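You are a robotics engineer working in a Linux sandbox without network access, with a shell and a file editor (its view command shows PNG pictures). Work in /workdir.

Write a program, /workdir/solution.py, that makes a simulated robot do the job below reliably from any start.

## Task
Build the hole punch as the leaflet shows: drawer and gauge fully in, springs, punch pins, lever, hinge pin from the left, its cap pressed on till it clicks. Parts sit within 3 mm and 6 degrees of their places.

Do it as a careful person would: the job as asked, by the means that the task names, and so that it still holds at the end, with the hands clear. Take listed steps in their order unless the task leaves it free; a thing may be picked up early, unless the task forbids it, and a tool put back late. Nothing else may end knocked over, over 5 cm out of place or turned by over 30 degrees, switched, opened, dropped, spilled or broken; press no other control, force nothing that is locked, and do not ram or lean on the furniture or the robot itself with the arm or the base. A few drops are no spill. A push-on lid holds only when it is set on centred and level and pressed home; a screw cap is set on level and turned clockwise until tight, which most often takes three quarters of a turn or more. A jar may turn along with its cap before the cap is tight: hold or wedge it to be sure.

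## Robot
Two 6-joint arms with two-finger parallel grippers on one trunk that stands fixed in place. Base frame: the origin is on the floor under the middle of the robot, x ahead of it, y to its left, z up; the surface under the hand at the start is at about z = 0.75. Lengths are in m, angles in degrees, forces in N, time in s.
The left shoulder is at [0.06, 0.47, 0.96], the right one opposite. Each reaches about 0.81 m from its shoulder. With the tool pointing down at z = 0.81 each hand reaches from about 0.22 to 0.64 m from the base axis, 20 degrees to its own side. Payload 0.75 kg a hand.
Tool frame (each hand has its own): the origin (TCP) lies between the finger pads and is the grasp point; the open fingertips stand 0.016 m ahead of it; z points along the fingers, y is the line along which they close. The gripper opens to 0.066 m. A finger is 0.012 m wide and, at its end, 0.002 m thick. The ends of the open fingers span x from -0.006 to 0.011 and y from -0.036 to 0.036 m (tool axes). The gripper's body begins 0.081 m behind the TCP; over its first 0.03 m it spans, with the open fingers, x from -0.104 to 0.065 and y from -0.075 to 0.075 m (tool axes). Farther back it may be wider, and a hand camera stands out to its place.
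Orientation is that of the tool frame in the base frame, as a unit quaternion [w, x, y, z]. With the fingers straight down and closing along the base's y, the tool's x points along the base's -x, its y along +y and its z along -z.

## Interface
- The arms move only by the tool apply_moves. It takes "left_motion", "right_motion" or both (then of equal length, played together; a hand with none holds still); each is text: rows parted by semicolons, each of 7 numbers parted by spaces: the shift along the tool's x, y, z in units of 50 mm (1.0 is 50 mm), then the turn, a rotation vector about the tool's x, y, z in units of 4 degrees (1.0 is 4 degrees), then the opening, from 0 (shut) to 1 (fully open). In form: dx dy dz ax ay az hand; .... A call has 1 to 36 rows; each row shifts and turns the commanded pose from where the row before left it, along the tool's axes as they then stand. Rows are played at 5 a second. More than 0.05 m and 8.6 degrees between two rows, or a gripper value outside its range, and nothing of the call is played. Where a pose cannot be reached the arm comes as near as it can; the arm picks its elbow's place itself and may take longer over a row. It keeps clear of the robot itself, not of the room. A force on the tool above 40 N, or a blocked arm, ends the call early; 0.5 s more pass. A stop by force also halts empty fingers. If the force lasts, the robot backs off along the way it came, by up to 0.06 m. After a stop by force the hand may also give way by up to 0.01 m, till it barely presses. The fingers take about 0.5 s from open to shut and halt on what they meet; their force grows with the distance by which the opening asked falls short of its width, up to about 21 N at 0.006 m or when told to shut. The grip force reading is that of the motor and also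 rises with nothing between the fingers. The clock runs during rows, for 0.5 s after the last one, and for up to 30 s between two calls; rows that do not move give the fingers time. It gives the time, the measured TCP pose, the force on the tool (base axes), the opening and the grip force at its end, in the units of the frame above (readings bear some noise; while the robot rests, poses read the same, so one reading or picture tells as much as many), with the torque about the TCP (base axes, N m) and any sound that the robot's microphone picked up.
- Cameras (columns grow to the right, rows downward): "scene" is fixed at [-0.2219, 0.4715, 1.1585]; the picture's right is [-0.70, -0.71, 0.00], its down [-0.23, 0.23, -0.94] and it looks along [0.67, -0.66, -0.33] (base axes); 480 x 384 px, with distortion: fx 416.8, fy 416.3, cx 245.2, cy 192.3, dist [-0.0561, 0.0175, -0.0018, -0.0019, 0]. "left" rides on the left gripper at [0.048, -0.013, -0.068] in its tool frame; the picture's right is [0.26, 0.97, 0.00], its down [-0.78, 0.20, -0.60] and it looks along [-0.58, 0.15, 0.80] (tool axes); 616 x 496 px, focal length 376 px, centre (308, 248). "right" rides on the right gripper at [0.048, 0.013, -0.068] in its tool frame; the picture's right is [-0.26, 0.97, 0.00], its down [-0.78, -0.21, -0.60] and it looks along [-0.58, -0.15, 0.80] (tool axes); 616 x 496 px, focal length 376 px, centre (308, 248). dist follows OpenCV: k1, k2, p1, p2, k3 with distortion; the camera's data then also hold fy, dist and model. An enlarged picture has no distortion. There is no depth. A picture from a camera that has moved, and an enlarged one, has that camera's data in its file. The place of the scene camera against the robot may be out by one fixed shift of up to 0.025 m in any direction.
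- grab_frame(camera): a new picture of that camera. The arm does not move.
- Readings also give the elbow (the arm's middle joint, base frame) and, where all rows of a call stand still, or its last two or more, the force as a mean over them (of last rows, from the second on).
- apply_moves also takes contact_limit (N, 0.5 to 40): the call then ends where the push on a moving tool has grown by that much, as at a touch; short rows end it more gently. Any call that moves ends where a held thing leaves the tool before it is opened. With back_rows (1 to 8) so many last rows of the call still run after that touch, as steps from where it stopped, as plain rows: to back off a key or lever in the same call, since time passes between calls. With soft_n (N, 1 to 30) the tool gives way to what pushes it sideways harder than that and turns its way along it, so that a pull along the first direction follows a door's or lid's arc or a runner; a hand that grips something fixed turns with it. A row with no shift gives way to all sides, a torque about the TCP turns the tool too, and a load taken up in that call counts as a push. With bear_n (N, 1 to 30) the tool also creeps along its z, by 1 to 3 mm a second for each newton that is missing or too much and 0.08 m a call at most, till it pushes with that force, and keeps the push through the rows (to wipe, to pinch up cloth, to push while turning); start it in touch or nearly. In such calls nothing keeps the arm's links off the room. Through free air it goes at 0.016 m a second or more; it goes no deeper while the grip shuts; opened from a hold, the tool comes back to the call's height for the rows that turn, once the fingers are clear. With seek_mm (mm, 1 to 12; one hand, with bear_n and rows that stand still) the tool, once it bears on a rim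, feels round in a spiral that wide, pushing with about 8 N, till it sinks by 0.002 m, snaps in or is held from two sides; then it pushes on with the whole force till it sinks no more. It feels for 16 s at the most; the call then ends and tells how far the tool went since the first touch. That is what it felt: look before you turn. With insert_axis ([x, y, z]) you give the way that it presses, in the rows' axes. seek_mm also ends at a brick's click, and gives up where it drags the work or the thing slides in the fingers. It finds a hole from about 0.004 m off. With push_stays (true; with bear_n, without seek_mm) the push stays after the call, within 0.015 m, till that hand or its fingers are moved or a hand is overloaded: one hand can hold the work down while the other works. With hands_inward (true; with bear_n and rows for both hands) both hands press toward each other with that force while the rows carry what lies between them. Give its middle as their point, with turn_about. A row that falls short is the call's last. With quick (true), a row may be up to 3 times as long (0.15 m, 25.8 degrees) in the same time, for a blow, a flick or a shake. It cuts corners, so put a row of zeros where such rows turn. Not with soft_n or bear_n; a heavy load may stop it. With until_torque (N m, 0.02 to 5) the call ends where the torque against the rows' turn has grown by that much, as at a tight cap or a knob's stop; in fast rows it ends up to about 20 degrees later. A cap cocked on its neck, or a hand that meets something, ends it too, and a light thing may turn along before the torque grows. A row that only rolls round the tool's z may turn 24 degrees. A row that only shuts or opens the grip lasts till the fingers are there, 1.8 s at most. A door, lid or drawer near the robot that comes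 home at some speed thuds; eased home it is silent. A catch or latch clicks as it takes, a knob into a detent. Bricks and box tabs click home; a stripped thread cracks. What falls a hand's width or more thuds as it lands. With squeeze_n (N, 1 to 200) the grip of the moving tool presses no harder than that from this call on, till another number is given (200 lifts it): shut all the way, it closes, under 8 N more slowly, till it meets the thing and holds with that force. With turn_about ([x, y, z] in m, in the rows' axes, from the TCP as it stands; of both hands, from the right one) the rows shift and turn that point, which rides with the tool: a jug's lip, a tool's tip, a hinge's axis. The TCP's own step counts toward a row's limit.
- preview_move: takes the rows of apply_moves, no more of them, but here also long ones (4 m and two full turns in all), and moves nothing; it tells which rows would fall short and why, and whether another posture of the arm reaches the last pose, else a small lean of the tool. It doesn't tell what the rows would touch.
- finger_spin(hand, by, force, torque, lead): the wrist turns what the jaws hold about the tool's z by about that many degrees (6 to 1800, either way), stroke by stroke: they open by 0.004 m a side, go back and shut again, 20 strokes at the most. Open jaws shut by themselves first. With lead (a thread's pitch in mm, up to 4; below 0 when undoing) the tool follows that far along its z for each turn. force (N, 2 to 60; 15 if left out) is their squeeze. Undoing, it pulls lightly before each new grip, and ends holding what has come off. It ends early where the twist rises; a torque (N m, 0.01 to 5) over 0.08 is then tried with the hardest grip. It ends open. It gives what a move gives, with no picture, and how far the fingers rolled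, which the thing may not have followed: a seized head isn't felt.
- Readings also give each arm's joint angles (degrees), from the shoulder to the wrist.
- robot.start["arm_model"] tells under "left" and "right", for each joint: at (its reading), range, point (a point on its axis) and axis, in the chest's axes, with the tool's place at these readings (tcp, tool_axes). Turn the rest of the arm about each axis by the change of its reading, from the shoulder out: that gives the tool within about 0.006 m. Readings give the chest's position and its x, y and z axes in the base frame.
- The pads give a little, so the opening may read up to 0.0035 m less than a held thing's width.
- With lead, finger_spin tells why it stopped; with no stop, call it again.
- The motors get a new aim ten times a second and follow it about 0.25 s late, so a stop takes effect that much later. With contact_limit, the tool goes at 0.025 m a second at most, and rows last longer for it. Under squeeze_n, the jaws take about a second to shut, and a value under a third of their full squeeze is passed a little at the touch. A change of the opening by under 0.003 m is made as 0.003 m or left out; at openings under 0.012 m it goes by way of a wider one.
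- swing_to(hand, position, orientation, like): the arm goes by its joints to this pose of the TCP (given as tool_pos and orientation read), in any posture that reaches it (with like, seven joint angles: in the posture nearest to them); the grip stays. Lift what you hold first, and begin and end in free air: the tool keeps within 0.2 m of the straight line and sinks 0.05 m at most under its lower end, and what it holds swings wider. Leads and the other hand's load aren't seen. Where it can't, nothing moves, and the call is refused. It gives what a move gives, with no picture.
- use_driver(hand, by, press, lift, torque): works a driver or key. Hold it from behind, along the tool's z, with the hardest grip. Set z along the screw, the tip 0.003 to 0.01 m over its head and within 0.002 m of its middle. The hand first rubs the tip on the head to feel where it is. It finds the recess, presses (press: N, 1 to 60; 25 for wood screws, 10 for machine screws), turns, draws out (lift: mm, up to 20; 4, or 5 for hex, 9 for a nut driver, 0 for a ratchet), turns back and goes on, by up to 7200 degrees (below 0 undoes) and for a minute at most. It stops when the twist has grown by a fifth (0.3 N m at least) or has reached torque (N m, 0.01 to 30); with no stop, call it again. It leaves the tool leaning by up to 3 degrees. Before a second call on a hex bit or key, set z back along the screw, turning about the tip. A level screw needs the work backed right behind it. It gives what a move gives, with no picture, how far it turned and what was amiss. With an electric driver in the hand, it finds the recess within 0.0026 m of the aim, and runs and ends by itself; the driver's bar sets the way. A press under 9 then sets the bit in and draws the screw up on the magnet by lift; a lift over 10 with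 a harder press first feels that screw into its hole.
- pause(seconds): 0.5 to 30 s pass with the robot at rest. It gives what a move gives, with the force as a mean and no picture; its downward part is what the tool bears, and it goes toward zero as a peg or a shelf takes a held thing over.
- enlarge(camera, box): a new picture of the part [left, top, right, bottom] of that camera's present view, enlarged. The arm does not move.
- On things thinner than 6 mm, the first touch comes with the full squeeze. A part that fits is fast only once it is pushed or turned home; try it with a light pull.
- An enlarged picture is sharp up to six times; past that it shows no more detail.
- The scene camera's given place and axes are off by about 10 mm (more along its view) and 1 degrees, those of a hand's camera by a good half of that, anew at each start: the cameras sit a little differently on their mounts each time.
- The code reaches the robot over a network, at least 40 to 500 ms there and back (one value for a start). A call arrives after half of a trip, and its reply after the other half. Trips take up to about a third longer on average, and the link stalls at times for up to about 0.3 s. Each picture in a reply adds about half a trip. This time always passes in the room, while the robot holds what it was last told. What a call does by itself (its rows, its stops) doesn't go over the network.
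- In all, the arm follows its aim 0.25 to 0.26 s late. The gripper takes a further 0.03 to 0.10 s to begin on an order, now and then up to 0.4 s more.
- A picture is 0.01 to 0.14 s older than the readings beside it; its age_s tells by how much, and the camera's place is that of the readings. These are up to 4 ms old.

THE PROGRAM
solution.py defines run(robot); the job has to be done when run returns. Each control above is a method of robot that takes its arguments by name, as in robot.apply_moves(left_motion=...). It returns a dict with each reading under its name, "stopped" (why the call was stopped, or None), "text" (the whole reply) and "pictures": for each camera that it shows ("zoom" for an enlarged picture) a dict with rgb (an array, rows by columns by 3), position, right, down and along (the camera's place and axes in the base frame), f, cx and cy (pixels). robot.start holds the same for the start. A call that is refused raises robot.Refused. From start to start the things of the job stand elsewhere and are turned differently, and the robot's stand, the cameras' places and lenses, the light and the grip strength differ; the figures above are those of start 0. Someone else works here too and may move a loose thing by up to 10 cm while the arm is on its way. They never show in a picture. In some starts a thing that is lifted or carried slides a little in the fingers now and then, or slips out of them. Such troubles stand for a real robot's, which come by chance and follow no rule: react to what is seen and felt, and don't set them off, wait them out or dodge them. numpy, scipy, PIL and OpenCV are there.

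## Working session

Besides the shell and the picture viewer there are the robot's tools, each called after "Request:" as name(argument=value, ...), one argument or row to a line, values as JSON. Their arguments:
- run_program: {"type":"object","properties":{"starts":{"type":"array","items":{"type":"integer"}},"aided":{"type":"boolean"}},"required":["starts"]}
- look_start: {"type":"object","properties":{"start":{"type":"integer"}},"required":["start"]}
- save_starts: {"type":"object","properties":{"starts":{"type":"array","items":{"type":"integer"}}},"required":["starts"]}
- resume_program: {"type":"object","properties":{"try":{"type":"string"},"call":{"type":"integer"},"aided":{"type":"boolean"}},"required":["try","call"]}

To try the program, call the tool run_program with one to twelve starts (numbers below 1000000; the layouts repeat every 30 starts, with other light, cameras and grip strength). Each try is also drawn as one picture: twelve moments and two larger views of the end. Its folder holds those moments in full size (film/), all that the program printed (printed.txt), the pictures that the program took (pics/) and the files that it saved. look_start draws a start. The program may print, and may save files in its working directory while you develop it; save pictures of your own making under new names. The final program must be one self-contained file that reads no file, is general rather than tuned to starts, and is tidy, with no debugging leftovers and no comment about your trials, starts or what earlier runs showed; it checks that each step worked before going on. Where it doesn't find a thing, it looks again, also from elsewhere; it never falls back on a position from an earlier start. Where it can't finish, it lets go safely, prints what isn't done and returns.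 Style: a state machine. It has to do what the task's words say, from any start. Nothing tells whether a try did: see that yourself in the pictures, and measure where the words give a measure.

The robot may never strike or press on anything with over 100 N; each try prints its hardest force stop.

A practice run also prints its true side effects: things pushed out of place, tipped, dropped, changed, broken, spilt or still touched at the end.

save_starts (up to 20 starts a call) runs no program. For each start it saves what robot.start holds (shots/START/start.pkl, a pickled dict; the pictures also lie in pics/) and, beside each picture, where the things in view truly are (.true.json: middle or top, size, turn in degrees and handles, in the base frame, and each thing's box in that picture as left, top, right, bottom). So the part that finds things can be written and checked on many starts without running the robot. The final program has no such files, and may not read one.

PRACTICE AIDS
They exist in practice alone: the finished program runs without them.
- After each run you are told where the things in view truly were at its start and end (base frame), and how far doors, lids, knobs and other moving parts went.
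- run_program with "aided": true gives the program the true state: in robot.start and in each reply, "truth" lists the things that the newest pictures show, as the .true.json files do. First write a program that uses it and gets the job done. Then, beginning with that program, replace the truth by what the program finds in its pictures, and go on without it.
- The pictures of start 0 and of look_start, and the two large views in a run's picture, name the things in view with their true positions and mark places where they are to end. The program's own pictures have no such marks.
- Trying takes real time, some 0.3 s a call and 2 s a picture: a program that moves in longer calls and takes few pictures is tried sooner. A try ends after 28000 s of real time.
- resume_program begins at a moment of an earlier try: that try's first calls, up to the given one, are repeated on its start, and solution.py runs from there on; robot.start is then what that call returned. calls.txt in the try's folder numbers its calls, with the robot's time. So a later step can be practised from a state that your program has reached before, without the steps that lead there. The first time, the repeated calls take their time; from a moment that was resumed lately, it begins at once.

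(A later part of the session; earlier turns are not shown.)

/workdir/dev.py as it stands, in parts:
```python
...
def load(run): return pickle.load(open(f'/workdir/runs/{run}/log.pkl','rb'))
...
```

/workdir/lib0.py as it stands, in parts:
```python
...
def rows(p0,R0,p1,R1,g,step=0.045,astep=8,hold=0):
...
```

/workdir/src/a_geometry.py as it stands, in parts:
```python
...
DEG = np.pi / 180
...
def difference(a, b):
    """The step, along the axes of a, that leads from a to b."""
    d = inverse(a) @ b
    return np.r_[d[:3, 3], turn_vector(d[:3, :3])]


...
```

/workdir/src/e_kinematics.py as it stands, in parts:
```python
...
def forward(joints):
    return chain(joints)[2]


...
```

```bash
cd /workdir; cat > an8.py <<'EOF'
from dev import *
np.set_printoptions(precision=2,suppress=True,linewidth=170)
k=np.array([-1,1,1,-1,1,-1]);rows=[]
for run,nb in(('012_start0',9),('009_start0',2)):
  L=load(run);sw=[i for i,e in enumerate(L) if e['tag']=='swing']
  for e in L: e['jq']=(np.radians(e['j'])[[0,1,3,4,5,6]]*(k if e['h']=='left' else 1)+e['q'])/2
  for a,b in list(zip(sw,sw[1:]))[:nb]:
    I=[i for i in range(a,b) if L[i]['tag'][:4] in('rand','more')]
    if not I: continue
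    D=np.array([(L[i]['c']-L[i]['jq']) for i in I]);S=np.array([np.sign(L[i]['c']-L[i-1]['c']) for i in I])
    P=np.array([D[S[:,j]>0,j].mean() for j in range(6)]);M=np.array([D[S[:,j]<0,j].mean() for j in range(6)]);r=np.where(S>0,P,M)-D
    for i,x in zip(I,r): rows.append((L[i]['c'],x,L[i-1]['q'],L[i-1]['c'],L[i]['t']))
def per(name,u,e,lo,hi):
    f=np.linspace(1/hi,1/lo,40000);e=(e-e.mean())/e.std()
    p=np.abs(np.exp(2j*np.pi*f[:,None]*u)@e)**2/len(e);i=p.argmax();print(f'{name}: period {1/f[i]:.4f} power {p[i]:.1f}',end=' | ')
C=np.array([r[0] for r in rows]);E=np.array([r[1] for r in rows]);T=forward(C);T2=forward(C+E);Q=forward(np.array([r[2] for r in rows]))
print(len(C))
for j in range(6): per(f'J{j+1}',C[:,j]/DEG,E[:,j],0.1,3)
print()
dp=(T2-T)[:,:3,3]*1000
for j in range(3): per('xyz'[j],T[:,j,3]*1000,dp[:,j],0.5,8)
print()
for j in range(3): per('rel'+'xyz'[j],(T-Q)[:,j,3]*1000,dp[:,j],0.5,8)
print()
A=np.array([difference(q,t) for q,t in zip(Q,T)]);B=np.array([difference(t,t2) for t,t2 in zip(T,T2)])
for j in range(6): per(f'tool{j}',A[:,j]*(1000 if j<3 else 57.3),B[:,j],0.15,8)
print()
qa=Rotation.from_matrix(T[:,:3,:3]).as_quat();qb=Rotation.from_matrix(T2[:,:3,:3]).as_quat();qa*=np.sign(qa[:,1:2]);qb*=np.sign(qb[:,1:2])
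for j in range(4): per(f'q{j}',qa[:,j]*100,(qb-qa)[:,j],0.1,2)
print()
for a in range(3):
    for b in range(3): per(f'R{a}{b}',T[:,a,b]*100,(T2-T)[:,a,b],0.2,3)
print();print(np.percentile(dp,[1,10,25,50,75,90,99],axis=0).T);print(np.percentile(B[:,3:]/DEG,[1,10,25,50,75,90,99],axis=0).T)
EOF
python3 an8.py
```

```text
224
J1: period 0.2088 power 9.9 | J2: period 0.1135 power 7.9 | J3: period 0.1063 power 9.1 | J4: period 0.1027 power 5.9 | J5: period 0.2521 power 5.1 | J6: period 0.1050 power 7.7 | 
x: period 3.7122 power 5.9 | y: period 0.7141 power 6.5 | z: period 0.9320 power 6.4 | 
relx: period 0.6443 power 5.3 | rely: period 1.1619 power 5.2 | relz: period 7.6118 power 8.8 | 
tool0: period 0.2600 power 5.4 | tool1: period 0.1996 power 6.5 | tool2: period 6.5374 power 7.8 | tool3: period 0.1862 power 3.4 | tool4: period 0.3052 power 5.5 | tool5: period 0.6054 power 4.8 | 
q0: period 1.6713 power 8.2 | q1: period 0.1124 power 7.4 | q2: period 1.2530 power 5.9 | q3: period 0.2029 power 6.8 | 
R00: period 0.2680 power 6.1 | R01: period 0.2802 power 7.2 | R02: period 0.5414 power 6.1 | R10: period 0.2260 power 8.7 | R11: period 2.1237 power 5.4 | R12: period 0.5642 power 9.2 | R20: period 0.4880 power 8.4 | R21: period 0.2890 power 6.3 | R22: period 0.4124 power 5.6 | 
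[[-1.41 -0.82 -0.44 -0.02  0.4   0.8   1.63]
 [-1.5  -0.9  -0.44 -0.04  0.47  0.96  1.6 ]
 [-1.52 -0.95 -0.5  -0.06  0.45  0.94  1.84]]
[[-0.31 -0.18 -0.08 -0.    0.09  0.18  0.26]
 [-0.34 -0.19 -0.11 -0.    0.11  0.2   0.33]
 [-0.35 -0.17 -0.11 -0.01  0.1   0.19  0.32]]
```

```bash
cd /workdir; ls; wc -l src/*; cat src/a_geometry.py src/b_shape.py
```

```text
an2.py
an3.py
an4.py
an5.py
an6.py
an7.py
an8.py
ba0.py
cams0.pkl
cams6.pkl
dev.py
e1.py
e2.py
e3.py
e4.py
e5.py
e6.py
e7.py
e8.py
f1.py
f10.py
f2.py
f3.py
f4.py
f5.py
f6.py
f7.py
f8.py
f9.py
fit1.pkl
fit2.pkl
fit3.pkl
fit4.pkl
lib0.py
lib1.py
mont.py
pics
pm.py
pm2.py
runs
shots
solution.py
src
start0
tab.py
tab.txt
tab2.py
views.py
  111 src/a_geometry.py
  123 src/b_shape.py
  159 src/d_vision.py
   54 src/e_kinematics.py
  447 total
"""Builds the hole punch with two arms, guided by the hand cameras.

Every thing is described by a small solid model. Its edges are fitted to the pictures, which gives
the pose of the cameras over the parts board and the pose of each part, lying or held.
Poses are 4 x 4 matrices in metres; the models are written in millimetres.
"""
import itertools

import cv2
import numpy as np
from scipy.spatial import ConvexHull
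from scipy.spatial.transform import Rotation

MM = 0.001
DEG = np.pi / 180
X, Y, Z = np.eye(3)
HANDS = ("left", "right")


# ---------------------------------------------------------------- geometry

def unit(v):
    v = np.asarray(v, float)
    return v / (np.linalg.norm(v, axis=-1, keepdims=True) + 1e-12)


def skew(v):
    return np.array([[0, -v[2], v[1]], [v[2], 0, -v[0]], [-v[1], v[0], 0]])


def turn(vector):
    """Rotation matrix of a rotation vector."""
    angle = np.sqrt(np.dot(vector, vector))
    k = skew(vector)
    if angle < 1e-9:
        return np.eye(3) + k
    return np.eye(3) + np.sin(angle) / angle * k + (1 - np.cos(angle)) / angle ** 2 * k @ k


def turn_vector(rotation):
    return cv2.Rodrigues(np.ascontiguousarray(rotation))[0].ravel() if np.trace(rotation) < 2.99 else 0.5 * np.array(
        [rotation[2, 1] - rotation[1, 2], rotation[0, 2] - rotation[2, 0], rotation[1, 0] - rotation[0, 1]])


def turn_onto(a, b):
    """The shortest rotation that takes direction a to direction b."""
    axis = np.cross(a, b)
    return turn(unit(axis) * np.arctan2(np.linalg.norm(axis), np.dot(a, b)))


def pose(position=(0, 0, 0), rotation=None):
    m = np.eye(4)
    m[:3, 3] = position
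    if rotation is not None:
        m[:3, :3] = rotation
    return m


def at(x=0.0, y=0.0, z=0.0, yaw=0.0):
    """A pose from millimetres and a turn about z in degrees."""
    return pose(np.array([x, y, z]) * MM, turn(Z * yaw * DEG))


def inverse(m):
    return pose(-m[:3, :3].T @ m[:3, 3], m[:3, :3].T)


def moved(m, shift):
    return pose(m[:3, 3] + shift, m[:3, :3])


def apply(m, points):
    return np.asarray(points) @ m[:3, :3].T + m[:3, 3]


def stepped(m, step):
    """The pose after a shift and a turn along its own axes."""
    return m @ pose(step[:3], turn(step[3:]))


def difference(a, b):
    """The step, along the axes of a, that leads from a to b."""
    d = inverse(a) @ b
    return np.r_[d[:3, 3], turn_vector(d[:3, :3])]


def between(a, b, share):
    return stepped(a, difference(a, b) * share)


def spread(shift_mm, turn_deg, frame=None):
    """Covariance of a pose's step, from errors along the axes of a frame given relative to that pose."""
    sigma = np.r_[np.ones(3) * shift_mm * MM, np.ones(3) * turn_deg * DEG]
    return carried(np.diag(sigma ** 2), np.eye(4) if frame is None else frame)


def carried(covariance, frame):
    """Covariance of a pose that is rigidly joined to an uncertain frame, given relative to that pose."""
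    r = frame[:3, :3]
    lever = np.block([[r, skew(frame[:3, 3]) @ r], [np.zeros((3, 3)), r]])
    return lever @ covariance @ lever.T


def yaw_of(direction):
    return np.arctan2(direction[1], direction[0]) / DEG


def angle_between(a, b):
    return np.arccos(np.clip(np.dot(unit(a), unit(b)), -1, 1)) / DEG


# ---------------------------------------------------------------- solid models

def circle(radius, centre=(0, 0), sides=24, phase=0.5):
    angles = (np.arange(sides) + phase) * 2 * np.pi / sides
    return np.c_[np.cos(angles), np.sin(angles)] * radius + centre


def octagon(across_flats):
    return circle(across_flats / 2 / np.cos(np.pi / 8), sides=8)


def rectangle(a, b):
    return np.array([[a[0], b[0]], [a[1], b[0]], [a[1], b[1]], [a[0], b[1]]], float)


def layer(outline, level, axis=2):
    """A flat outline placed at a level along an axis."""
    return np.insert(np.asarray(outline, float), axis, level, axis=1)


class Shape:
    """A union of convex solids with lines drawn on them; knows which of its edges a camera sees."""

    def __init__(self):
        self.corners = np.zeros((0, 3))
        self.solids = []
        self.lines = []

    def _add_corners(self, points):
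        first = len(self.corners)
        self.corners = np.vstack([self.corners, np.asarray(points, float) * MM])
        return first

    def solid(self, points, bevel=0.0, edges=True, creases=True):
        first = self._add_corners(points)
        hull = ConvexHull(self.corners[first:])
        planes = hull.equations
        self.solids.append(planes[np.unique(planes.round(5), axis=0, return_index=True)[1]])
        for face, others in enumerate(hull.neighbors if edges else []):
            for k, other in enumerate(others):
                bend = planes[face, :3] @ planes[other, :3]
                if other > face and bend < 0.9999:
                    i, j = np.delete(hull.simplices[face], k) + first
                    crease = creases and bend < 0.9
                    self.lines.append((i, j, planes[face, :3], planes[other, :3], bevel * MM * (bend < 0.9), crease, False))
        return self

    def prism(self, outline, span, axis=2, **options):
        return self.solid(np.vstack([layer(outline, level, axis) for level in span]), **options)

    def box(self, x, y, z, **options):
        return self.prism(rectangle(sorted(x), sorted(y)), z, **options)

    def lathe(self, profile, centre=(0, 0), axis=2, sides=24, **options):
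        """A convex round solid from pairs of level and radius."""
        return self.solid(np.vstack([layer(circle(r, centre, sides), level, axis) for level, r in profile]), **options)

    def draw(self, outline, level, axis=2, facing=1):
        """A closed line on a face, such as the mouth of a hole."""
        first, count = self._add_corners(layer(outline, level, axis)), len(outline)
        normal = np.eye(3)[axis] * facing
        self.lines += [(first + k, first + (k + 1) % count, normal, normal, 0.0, True, True) for k in range(count)]
        return self

    def finish(self, spacing=0.5):
        """Samples the edges and drops those that lie within the body or on a flat seam."""
        self.planes = np.vstack(self.solids)
        self.first_plane = np.cumsum([0] + [len(s) for s in self.solids[:-1]])
        self.spacing = spacing * MM
        if not self.lines:
            return self
        i, j, n1, n2, bevel, crease, drawn = (np.array(column) for column in zip(*self.lines))
        run = self.corners[j] - self.corners[i]
        counts = np.maximum(1, np.round(np.linalg.norm(run, axis=1) / self.spacing)).astype(int)
        line = np.repeat(np.arange(len(i)), counts)
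        share = np.concatenate([(np.arange(n) + 0.5) / n for n in counts])
        point = self.corners[i][line] + run[line] * share[:, None]
        n1, n2, bevel, crease, drawn = n1[line], n2[line], bevel[line], crease[line], drawn[line]
        cosine = (n1 * n2).sum(1, keepdims=True)
        along1, along2 = unit(n1 * cosine - n2), unit(n2 * cosine - n1)
        open1 = self.distance(point + (n1 * 0.05 + along1 * 0.1) * MM) > 0
        open2 = self.distance(point + (n2 * 0.05 + along2 * 0.1) * MM) > 0
        free = self.distance(point + unit(n1 + n2) * 0.1 * MM) > 0
        convex = open1 & open2 & free
        hollow = (open1 ^ open2) & ~free & crease & ~drawn
        n1, n2 = (np.where((hollow & open2)[:, None], -n1, n1), np.where((hollow & open1)[:, None], -n2, n2))
        keep = convex | hollow | (drawn & free)
        self.line, self.share, self.ends = line[keep], share[keep], np.c_[i, j]
        self.point, self.tangent, self.n1, self.n2 = point[keep], unit(run)[line][keep], n1[keep], n2[keep]
        self.bevel, self.crease, self.flat = (bevel * convex)[keep], crease[keep], (hollow | drawn)[keep]
        self.rank = (np.arange(len(self.point)) * 0.6180339887) % 1
        return self

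    def distance(self, points):
        """About how far the points are from the body; below zero inside it."""
        heights = points @ self.planes[:, :3].T + self.planes[:, 3]
        return np.maximum.reduceat(heights, self.first_plane, axis=1).min(1)

    def hides(self, eye, points):
        """Tells for each point whether the body lies between it and the eye."""
        start = (self.planes[:, :3] @ eye + self.planes[:, 3]).astype(np.float32)
        rate = ((points - eye) @ self.planes[:, :3].T).astype(np.float32)
        rate[np.abs(rate) < 1e-9] = 1e-9
        crossing = -start / rate
        enter = np.maximum.reduceat(np.where(rate < 0, crossing, 0), self.first_plane, axis=1)
        leave = np.minimum.reduceat(np.where(rate > 0, crossing, 1), self.first_plane, axis=1)
        return (enter < leave).any(1)

    def edges_facing(self, eye):
        """Indices and places of the edge samples that face the eye, and which of them are outlines."""
        sight = unit(eye - self.point)
        front1, front2 = (self.n1 * sight).sum(1), (self.n2 * sight).sum(1)
        outline = (front1 * front2 < 0) & ~self.flat
        index = np.flatnonzero(outline | (self.crease & (front1 > 0.08) & (front2 > 0.08)))
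        middle = unit(self.n1[index] + self.n2[index])
        side = unit(np.cross(self.tangent[index], sight[index]))
        side *= np.sign((side * middle).sum(1))[:, None]
        outward = np.where(outline[index, None], side, middle)
        inset = middle / (middle * self.n1[index]).sum(1, keepdims=True)
        place = self.point[index] + self.bevel[index, None] * (outward - inset)
        return index, place, self.point[index] + middle * 0.15 * MM, outline[index]
```

```bash
cd /workdir; cat src/d_vision.py src/e_kinematics.py
```

```text
# ---------------------------------------------------------------- pictures and fitting

class View:
    """One picture with the camera's pose and the things that may stand in the way."""

    def __init__(self, picture, camera=None):
        self.rgb = picture["rgb"]
        self.f, self.centre = picture["f"], np.array([picture["cx"], picture["cy"]]) - 0.5
        self.size = np.array(self.rgb.shape[1::-1])
        self.camera = camera
        self.screens = []
        self.smooth = cv2.GaussianBlur(np.sqrt(self.rgb.astype(np.float32) + 12) * 20, (0, 0), 0.8)
        slope = np.linalg.norm(self.smooth[::4, 2::4] - self.smooth[::4, :-2:4], axis=2) / 2
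        self.grain = max(0.7, np.median(slope[slope > 0.05]))

    def project(self, points):
        """Pixels of points in the camera's frame."""
        return points[..., :2] / np.maximum(points[..., 2:], 1e-3) * self.f + self.centre

    def pixels(self, points):
        return self.project(apply(inverse(self.camera), points))

    def within(self, pixels, margin=3):
        return ((pixels > margin) & (pixels < self.size - 1 - margin)).all(-1)

    def on_plane(self, pixels, height):
        """Where the rays through the pixels meet a level plane."""
        rays = np.insert((np.asarray(pixels, float) - self.centre) / self.f, 2, 1, axis=-1) @ self.camera[:3, :3].T
        return self.camera[:3, 3] + rays * (height - self.camera[2, 3]) / np.minimum(rays[..., 2:], -1e-3)

    def sample(self, pixels):
        flat = pixels.reshape(len(pixels), -1, 2).astype(np.float32)
        values = cv2.remap(self.smooth, flat, None, cv2.INTER_LINEAR, borderMode=cv2.BORDER_REPLICATE)
        return values.reshape(pixels.shape[:-1] + (3,))

    def hidden(self, points):
        hidden = np.zeros(len(points), bool)
        for shape, place in self.screens:
            back = inverse(place)
            hidden |= shape.hides(apply(back, self.camera[:3, 3]), apply(back, points))
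        return hidden

    def contrast(self, pixels, normals, reach):
        """Edge strength, in units of the grain, along the normals at each pixel from -reach to reach."""
        across = np.arange(-reach - 1, reach + 2)[None, :, None, None] * normals[:, None, None]
        along = np.array([-1.5, 0, 1.5])[None, None, :, None] * (normals[:, ::-1] * [1, -1])[:, None, None]
        profile = self.sample(pixels[:, None, None] + across + along).mean(2)
        return np.linalg.norm(profile[:, 2:] - profile[:, :-2], axis=2) / 2 / self.grain


class Edges:
    """The edge samples of a shape that one view shows, and how they move with the shape's pose."""

    def __init__(self, view, shape, place, step=5.0, most=450):
        relative = inverse(view.camera) @ place
        eye = inverse(relative)[:3, 3]
        index, points, probes, outline = shape.edges_facing(eye)
        local = apply(relative, points)
        pixels = view.project(local)
        run = view.project(local + shape.tangent[index] @ relative[:3, :3].T * shape.spacing) - pixels
        length = np.linalg.norm(run, axis=1) * view.within(pixels) * (local[:, 2] > 0.02)
        step = max(step, length.sum() / (2.5 * most))
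        keep = np.flatnonzero(shape.rank[index] < length / step)
        keep = keep[~shape.hides(eye, probes[keep])]
        keep = keep[~view.hidden(apply(place, probes[keep]))]
        if len(keep) > most:
            keep = keep[np.linspace(0, len(keep) - 1, most).astype(int)]
        self.view, self.count = view, len(keep)
        self.index, self.points, self.pixels, self.outline = index[keep], points[keep], pixels[keep], outline[keep]
        self.normals = unit(run[keep])[:, ::-1] * [1, -1]
        local = local[keep]
        inward = -(self.normals * local[:, :2]).sum(1) / local[:, 2]
        self.gradient = np.c_[self.normals, inward] * view.f / local[:, 2:] @ relative[:3, :3]
        self.jacobian = np.c_[self.gradient, np.cross(self.points, self.gradient)]

    def peaks(self, reach):
        """Offsets and merits of the picture's edges along each sample's normal."""
        strength = self.view.contrast(self.pixels, self.normals, reach + 1)
        before, here, after = strength[:, :-2], strength[:, 1:-1], strength[:, 2:]
        peak = (here >= before) & (here > after) & (here > 1.6)
        rival = cv2.dilate(strength.astype(np.float32), np.ones((1, 7), np.uint8))[:, 1:-1]
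        offsets = np.arange(-reach, reach + 1) + peak * 0.5 * (before - after) / np.minimum(before - 2 * here + after, -1e-6)
        return offsets, peak * (here ** 2 / (here ** 2 + 12)) * (here / (rival + 1e-6))


def nearest_peaks(offsets, merits, expected, width):
    """The best edge near each expected offset, and its merit less the distance."""
    worth = merits * np.exp(-0.5 * ((offsets - expected[:, None]) / width) ** 2)
    best = worth.argmax(1)
    rows = np.arange(len(best))
    return offsets[rows, best], worth[rows, best]


class Fit:
    """A pose found in pictures: how sure it is, and which share of the expected edges was there."""

    def __init__(self, place, covariance, support=0.0, count=0):
        self.pose, self.covariance, self.support, self.count = place, covariance, support, count


def gather_edges(views, shape, place, reach, most=450):
    groups = [group for group in (Edges(view, shape, place, most=most) for view in views) if group.count]
    if sum(group.count for group in groups) < 6:
        return None
    offsets, merits = (np.vstack(part) for part in zip(*(group.peaks(reach) for group in groups)))
    return np.vstack([group.jacobian for group in groups]), offsets, merits


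def best_start(jacobian, offsets, merits, covariance, tries=160):
    """Lets many poses drawn from the covariance slide onto the edges, and gives the best one's step."""
    reach = offsets.shape[1] // 2
    grid = np.arange(-reach, reach + 1)
    values, vectors = np.linalg.eigh(covariance)
    root = vectors * np.sqrt(np.maximum(values, 1e-18))
    basis = jacobian @ root
    draws = np.random.default_rng(0).normal(size=(tries, 6)) * np.linspace(0, 1.5, tries)[:, None] ** 0.5
    rows = np.arange(len(basis))
    for width in (reach / 4 + 1, reach / 8 + 1, 1.5, 1.0):
        worth = merits[:, None, :] * np.exp(-0.5 * ((offsets[:, None, :] - grid[None, :, None]) / width) ** 2)
        aim, weight = np.take_along_axis(offsets, worth.argmax(2), 1), worth.max(2)
        for _ in range(3):
            shift = draws @ basis.T
            cell = np.clip(np.round(shift).astype(int) + reach, 0, 2 * reach)
            w = weight[rows, cell] * (np.abs(shift) < reach + 1)
            normal = np.einsum("kn,ni,nj->kij", w, basis, basis, optimize=True) / (4 * width ** 2) + np.eye(6)
            draws = np.linalg.solve(normal, ((w * aim[rows, cell]) @ basis / (4 * width ** 2))[..., None])[..., 0]
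    shift = draws @ basis.T
    cell = np.clip(np.round(shift).astype(int) + reach, 0, 2 * reach)
    score = (weight[rows, cell] * (np.abs(shift) < reach + 1)).sum(1) - (draws ** 2).sum(1) * (0.3 + len(rows) / 300)
    return root @ draws[score.argmax()]


def fit_shape(views, shape, guess, covariance, start=None, search=True):
    """Fits the shape's edges to the views, held to the guess by the covariance of its step."""
    place = guess if start is None else start
    stiffness = np.linalg.inv(covariance)
    found = gather_edges(views, shape, place, 1, 200)
    if found is None:
        return Fit(guess, covariance)
    if search:
        wander = np.sqrt(np.einsum("ni,ij,nj->n", found[0], covariance, found[0]))
        reach = int(np.clip(2.5 * np.percentile(wander, 80), 5, 40))
        place = stepped(place, best_start(*gather_edges(views, shape, place, reach, 220), covariance))
    for width in (2.5, 1.5, 1.0):
        found = gather_edges(views, shape, place, 6)
        if found is None:
            return Fit(guess, covariance)
        jacobian, offsets, merits = found
        step, pull = np.zeros(6), difference(guess, place)
        for _ in range(5):
            aim, weight = nearest_peaks(offsets, merits, jacobian @ step, width)
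            weighted = jacobian * (weight / (3 * width ** 2))[:, None]
            normal = weighted.T @ jacobian + stiffness
            step = np.linalg.solve(normal, weighted.T @ aim - stiffness @ pull)
        place = stepped(place, step)
    support = nearest_peaks(offsets, merits, jacobian @ step, 1.3)[1].mean()
    return Fit(place, np.linalg.inv(normal), support, len(jacobian))


# ---------------------------------------------------------------- kinematics of one arm

UPPER_ARM, FOREARM, WRIST_TO_TCP = 0.30585, 0.3, 0.1997
ELBOW_KINK = 11.27 * DEG
JOINT_LOW = np.array([-170, -100, 6, -170, 8, -171]) * DEG
JOINT_HIGH = np.array([170, 67, 174, 170, 121, 171]) * DEG


def turns(axis, angles):
    """Rotation matrices about a coordinate axis for an array of angles."""
    k = skew(axis)
    return np.eye(3) + np.sin(angles)[..., None, None] * k + (1 - np.cos(angles))[..., None, None] * (k @ k)


def chain(joints):
    """Elbow, wrist and tool pose, from the shoulder, for any array of joint angles."""
    q = np.moveaxis(np.asarray(joints), -1, 0)
    swivel = turns(Z, q[0])
    elbow = (swivel @ turns(Y, q[1] + ELBOW_KINK))[..., 2] * UPPER_ARM
    forearm = swivel @ turns(Y, q[1] + q[2])
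    wrist = elbow + forearm[..., 2] * FOREARM
    tool = np.zeros(q.shape[1:] + (4, 4))
    tool[..., :3, :3] = forearm @ turns(Z, q[3]) @ turns(Y, q[4]) @ turns(Z, q[5])
    tool[..., :3, 3] = wrist + tool[..., :3, 2] * WRIST_TO_TCP
    tool[..., 3, 3] = 1
    return elbow, wrist, tool


def forward(joints):
    return chain(joints)[2]


def backward(tool):
    """Joint angles, elbow up, for any array of tool poses from the shoulder."""
    wrist = tool[..., :3, 3] - tool[..., :3, 2] * WRIST_TO_TCP
    swivel = np.arctan2(wrist[..., 1], wrist[..., 0])
    span = np.linalg.norm(wrist, axis=-1)
    bend = np.arccos(np.clip((span ** 2 - UPPER_ARM ** 2 - FOREARM ** 2) / (2 * UPPER_ARM * FOREARM), -1, 1))
    upper = np.arccos(wrist[..., 2] / span) - np.arctan2(FOREARM * np.sin(bend), UPPER_ARM + FOREARM * np.cos(bend))
    hand = np.swapaxes(turns(Z, swivel) @ turns(Y, upper + bend), -1, -2) @ tool[..., :3, :3]
    return np.stack([swivel, upper - ELBOW_KINK, bend + ELBOW_KINK, np.arctan2(hand[..., 1, 2], hand[..., 0, 2]),
                     np.arccos(np.clip(hand[..., 2, 2], -1, 1)), np.arctan2(hand[..., 2, 1], -hand[..., 2, 0])], -1)


def weight_torques(joints):
    """About what the arm's weight loads each joint with, in N m."""
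    elbow, wrist, tool = chain(joints)
    hand = (wrist + tool[:3, 3]) / 2
    side = turn(Z * joints[0])[:, 1]
    forearm = unit(wrist - elbow)
    masses = ((elbow / 2, 8.0), ((elbow + wrist) / 2, 7.5), (hand, 9.0))
    axes = ((side, np.zeros(3), 0), (side, elbow, 1), (forearm, wrist, 2), (unit(np.cross(forearm, tool[:3, 2])), wrist, 2))
    torques = [sum(axis @ np.cross(centre - pivot, -Z * weight) for centre, weight in masses[first:]) for axis, pivot, first in axes]
    return np.r_[0.0, torques, 0.0]
```

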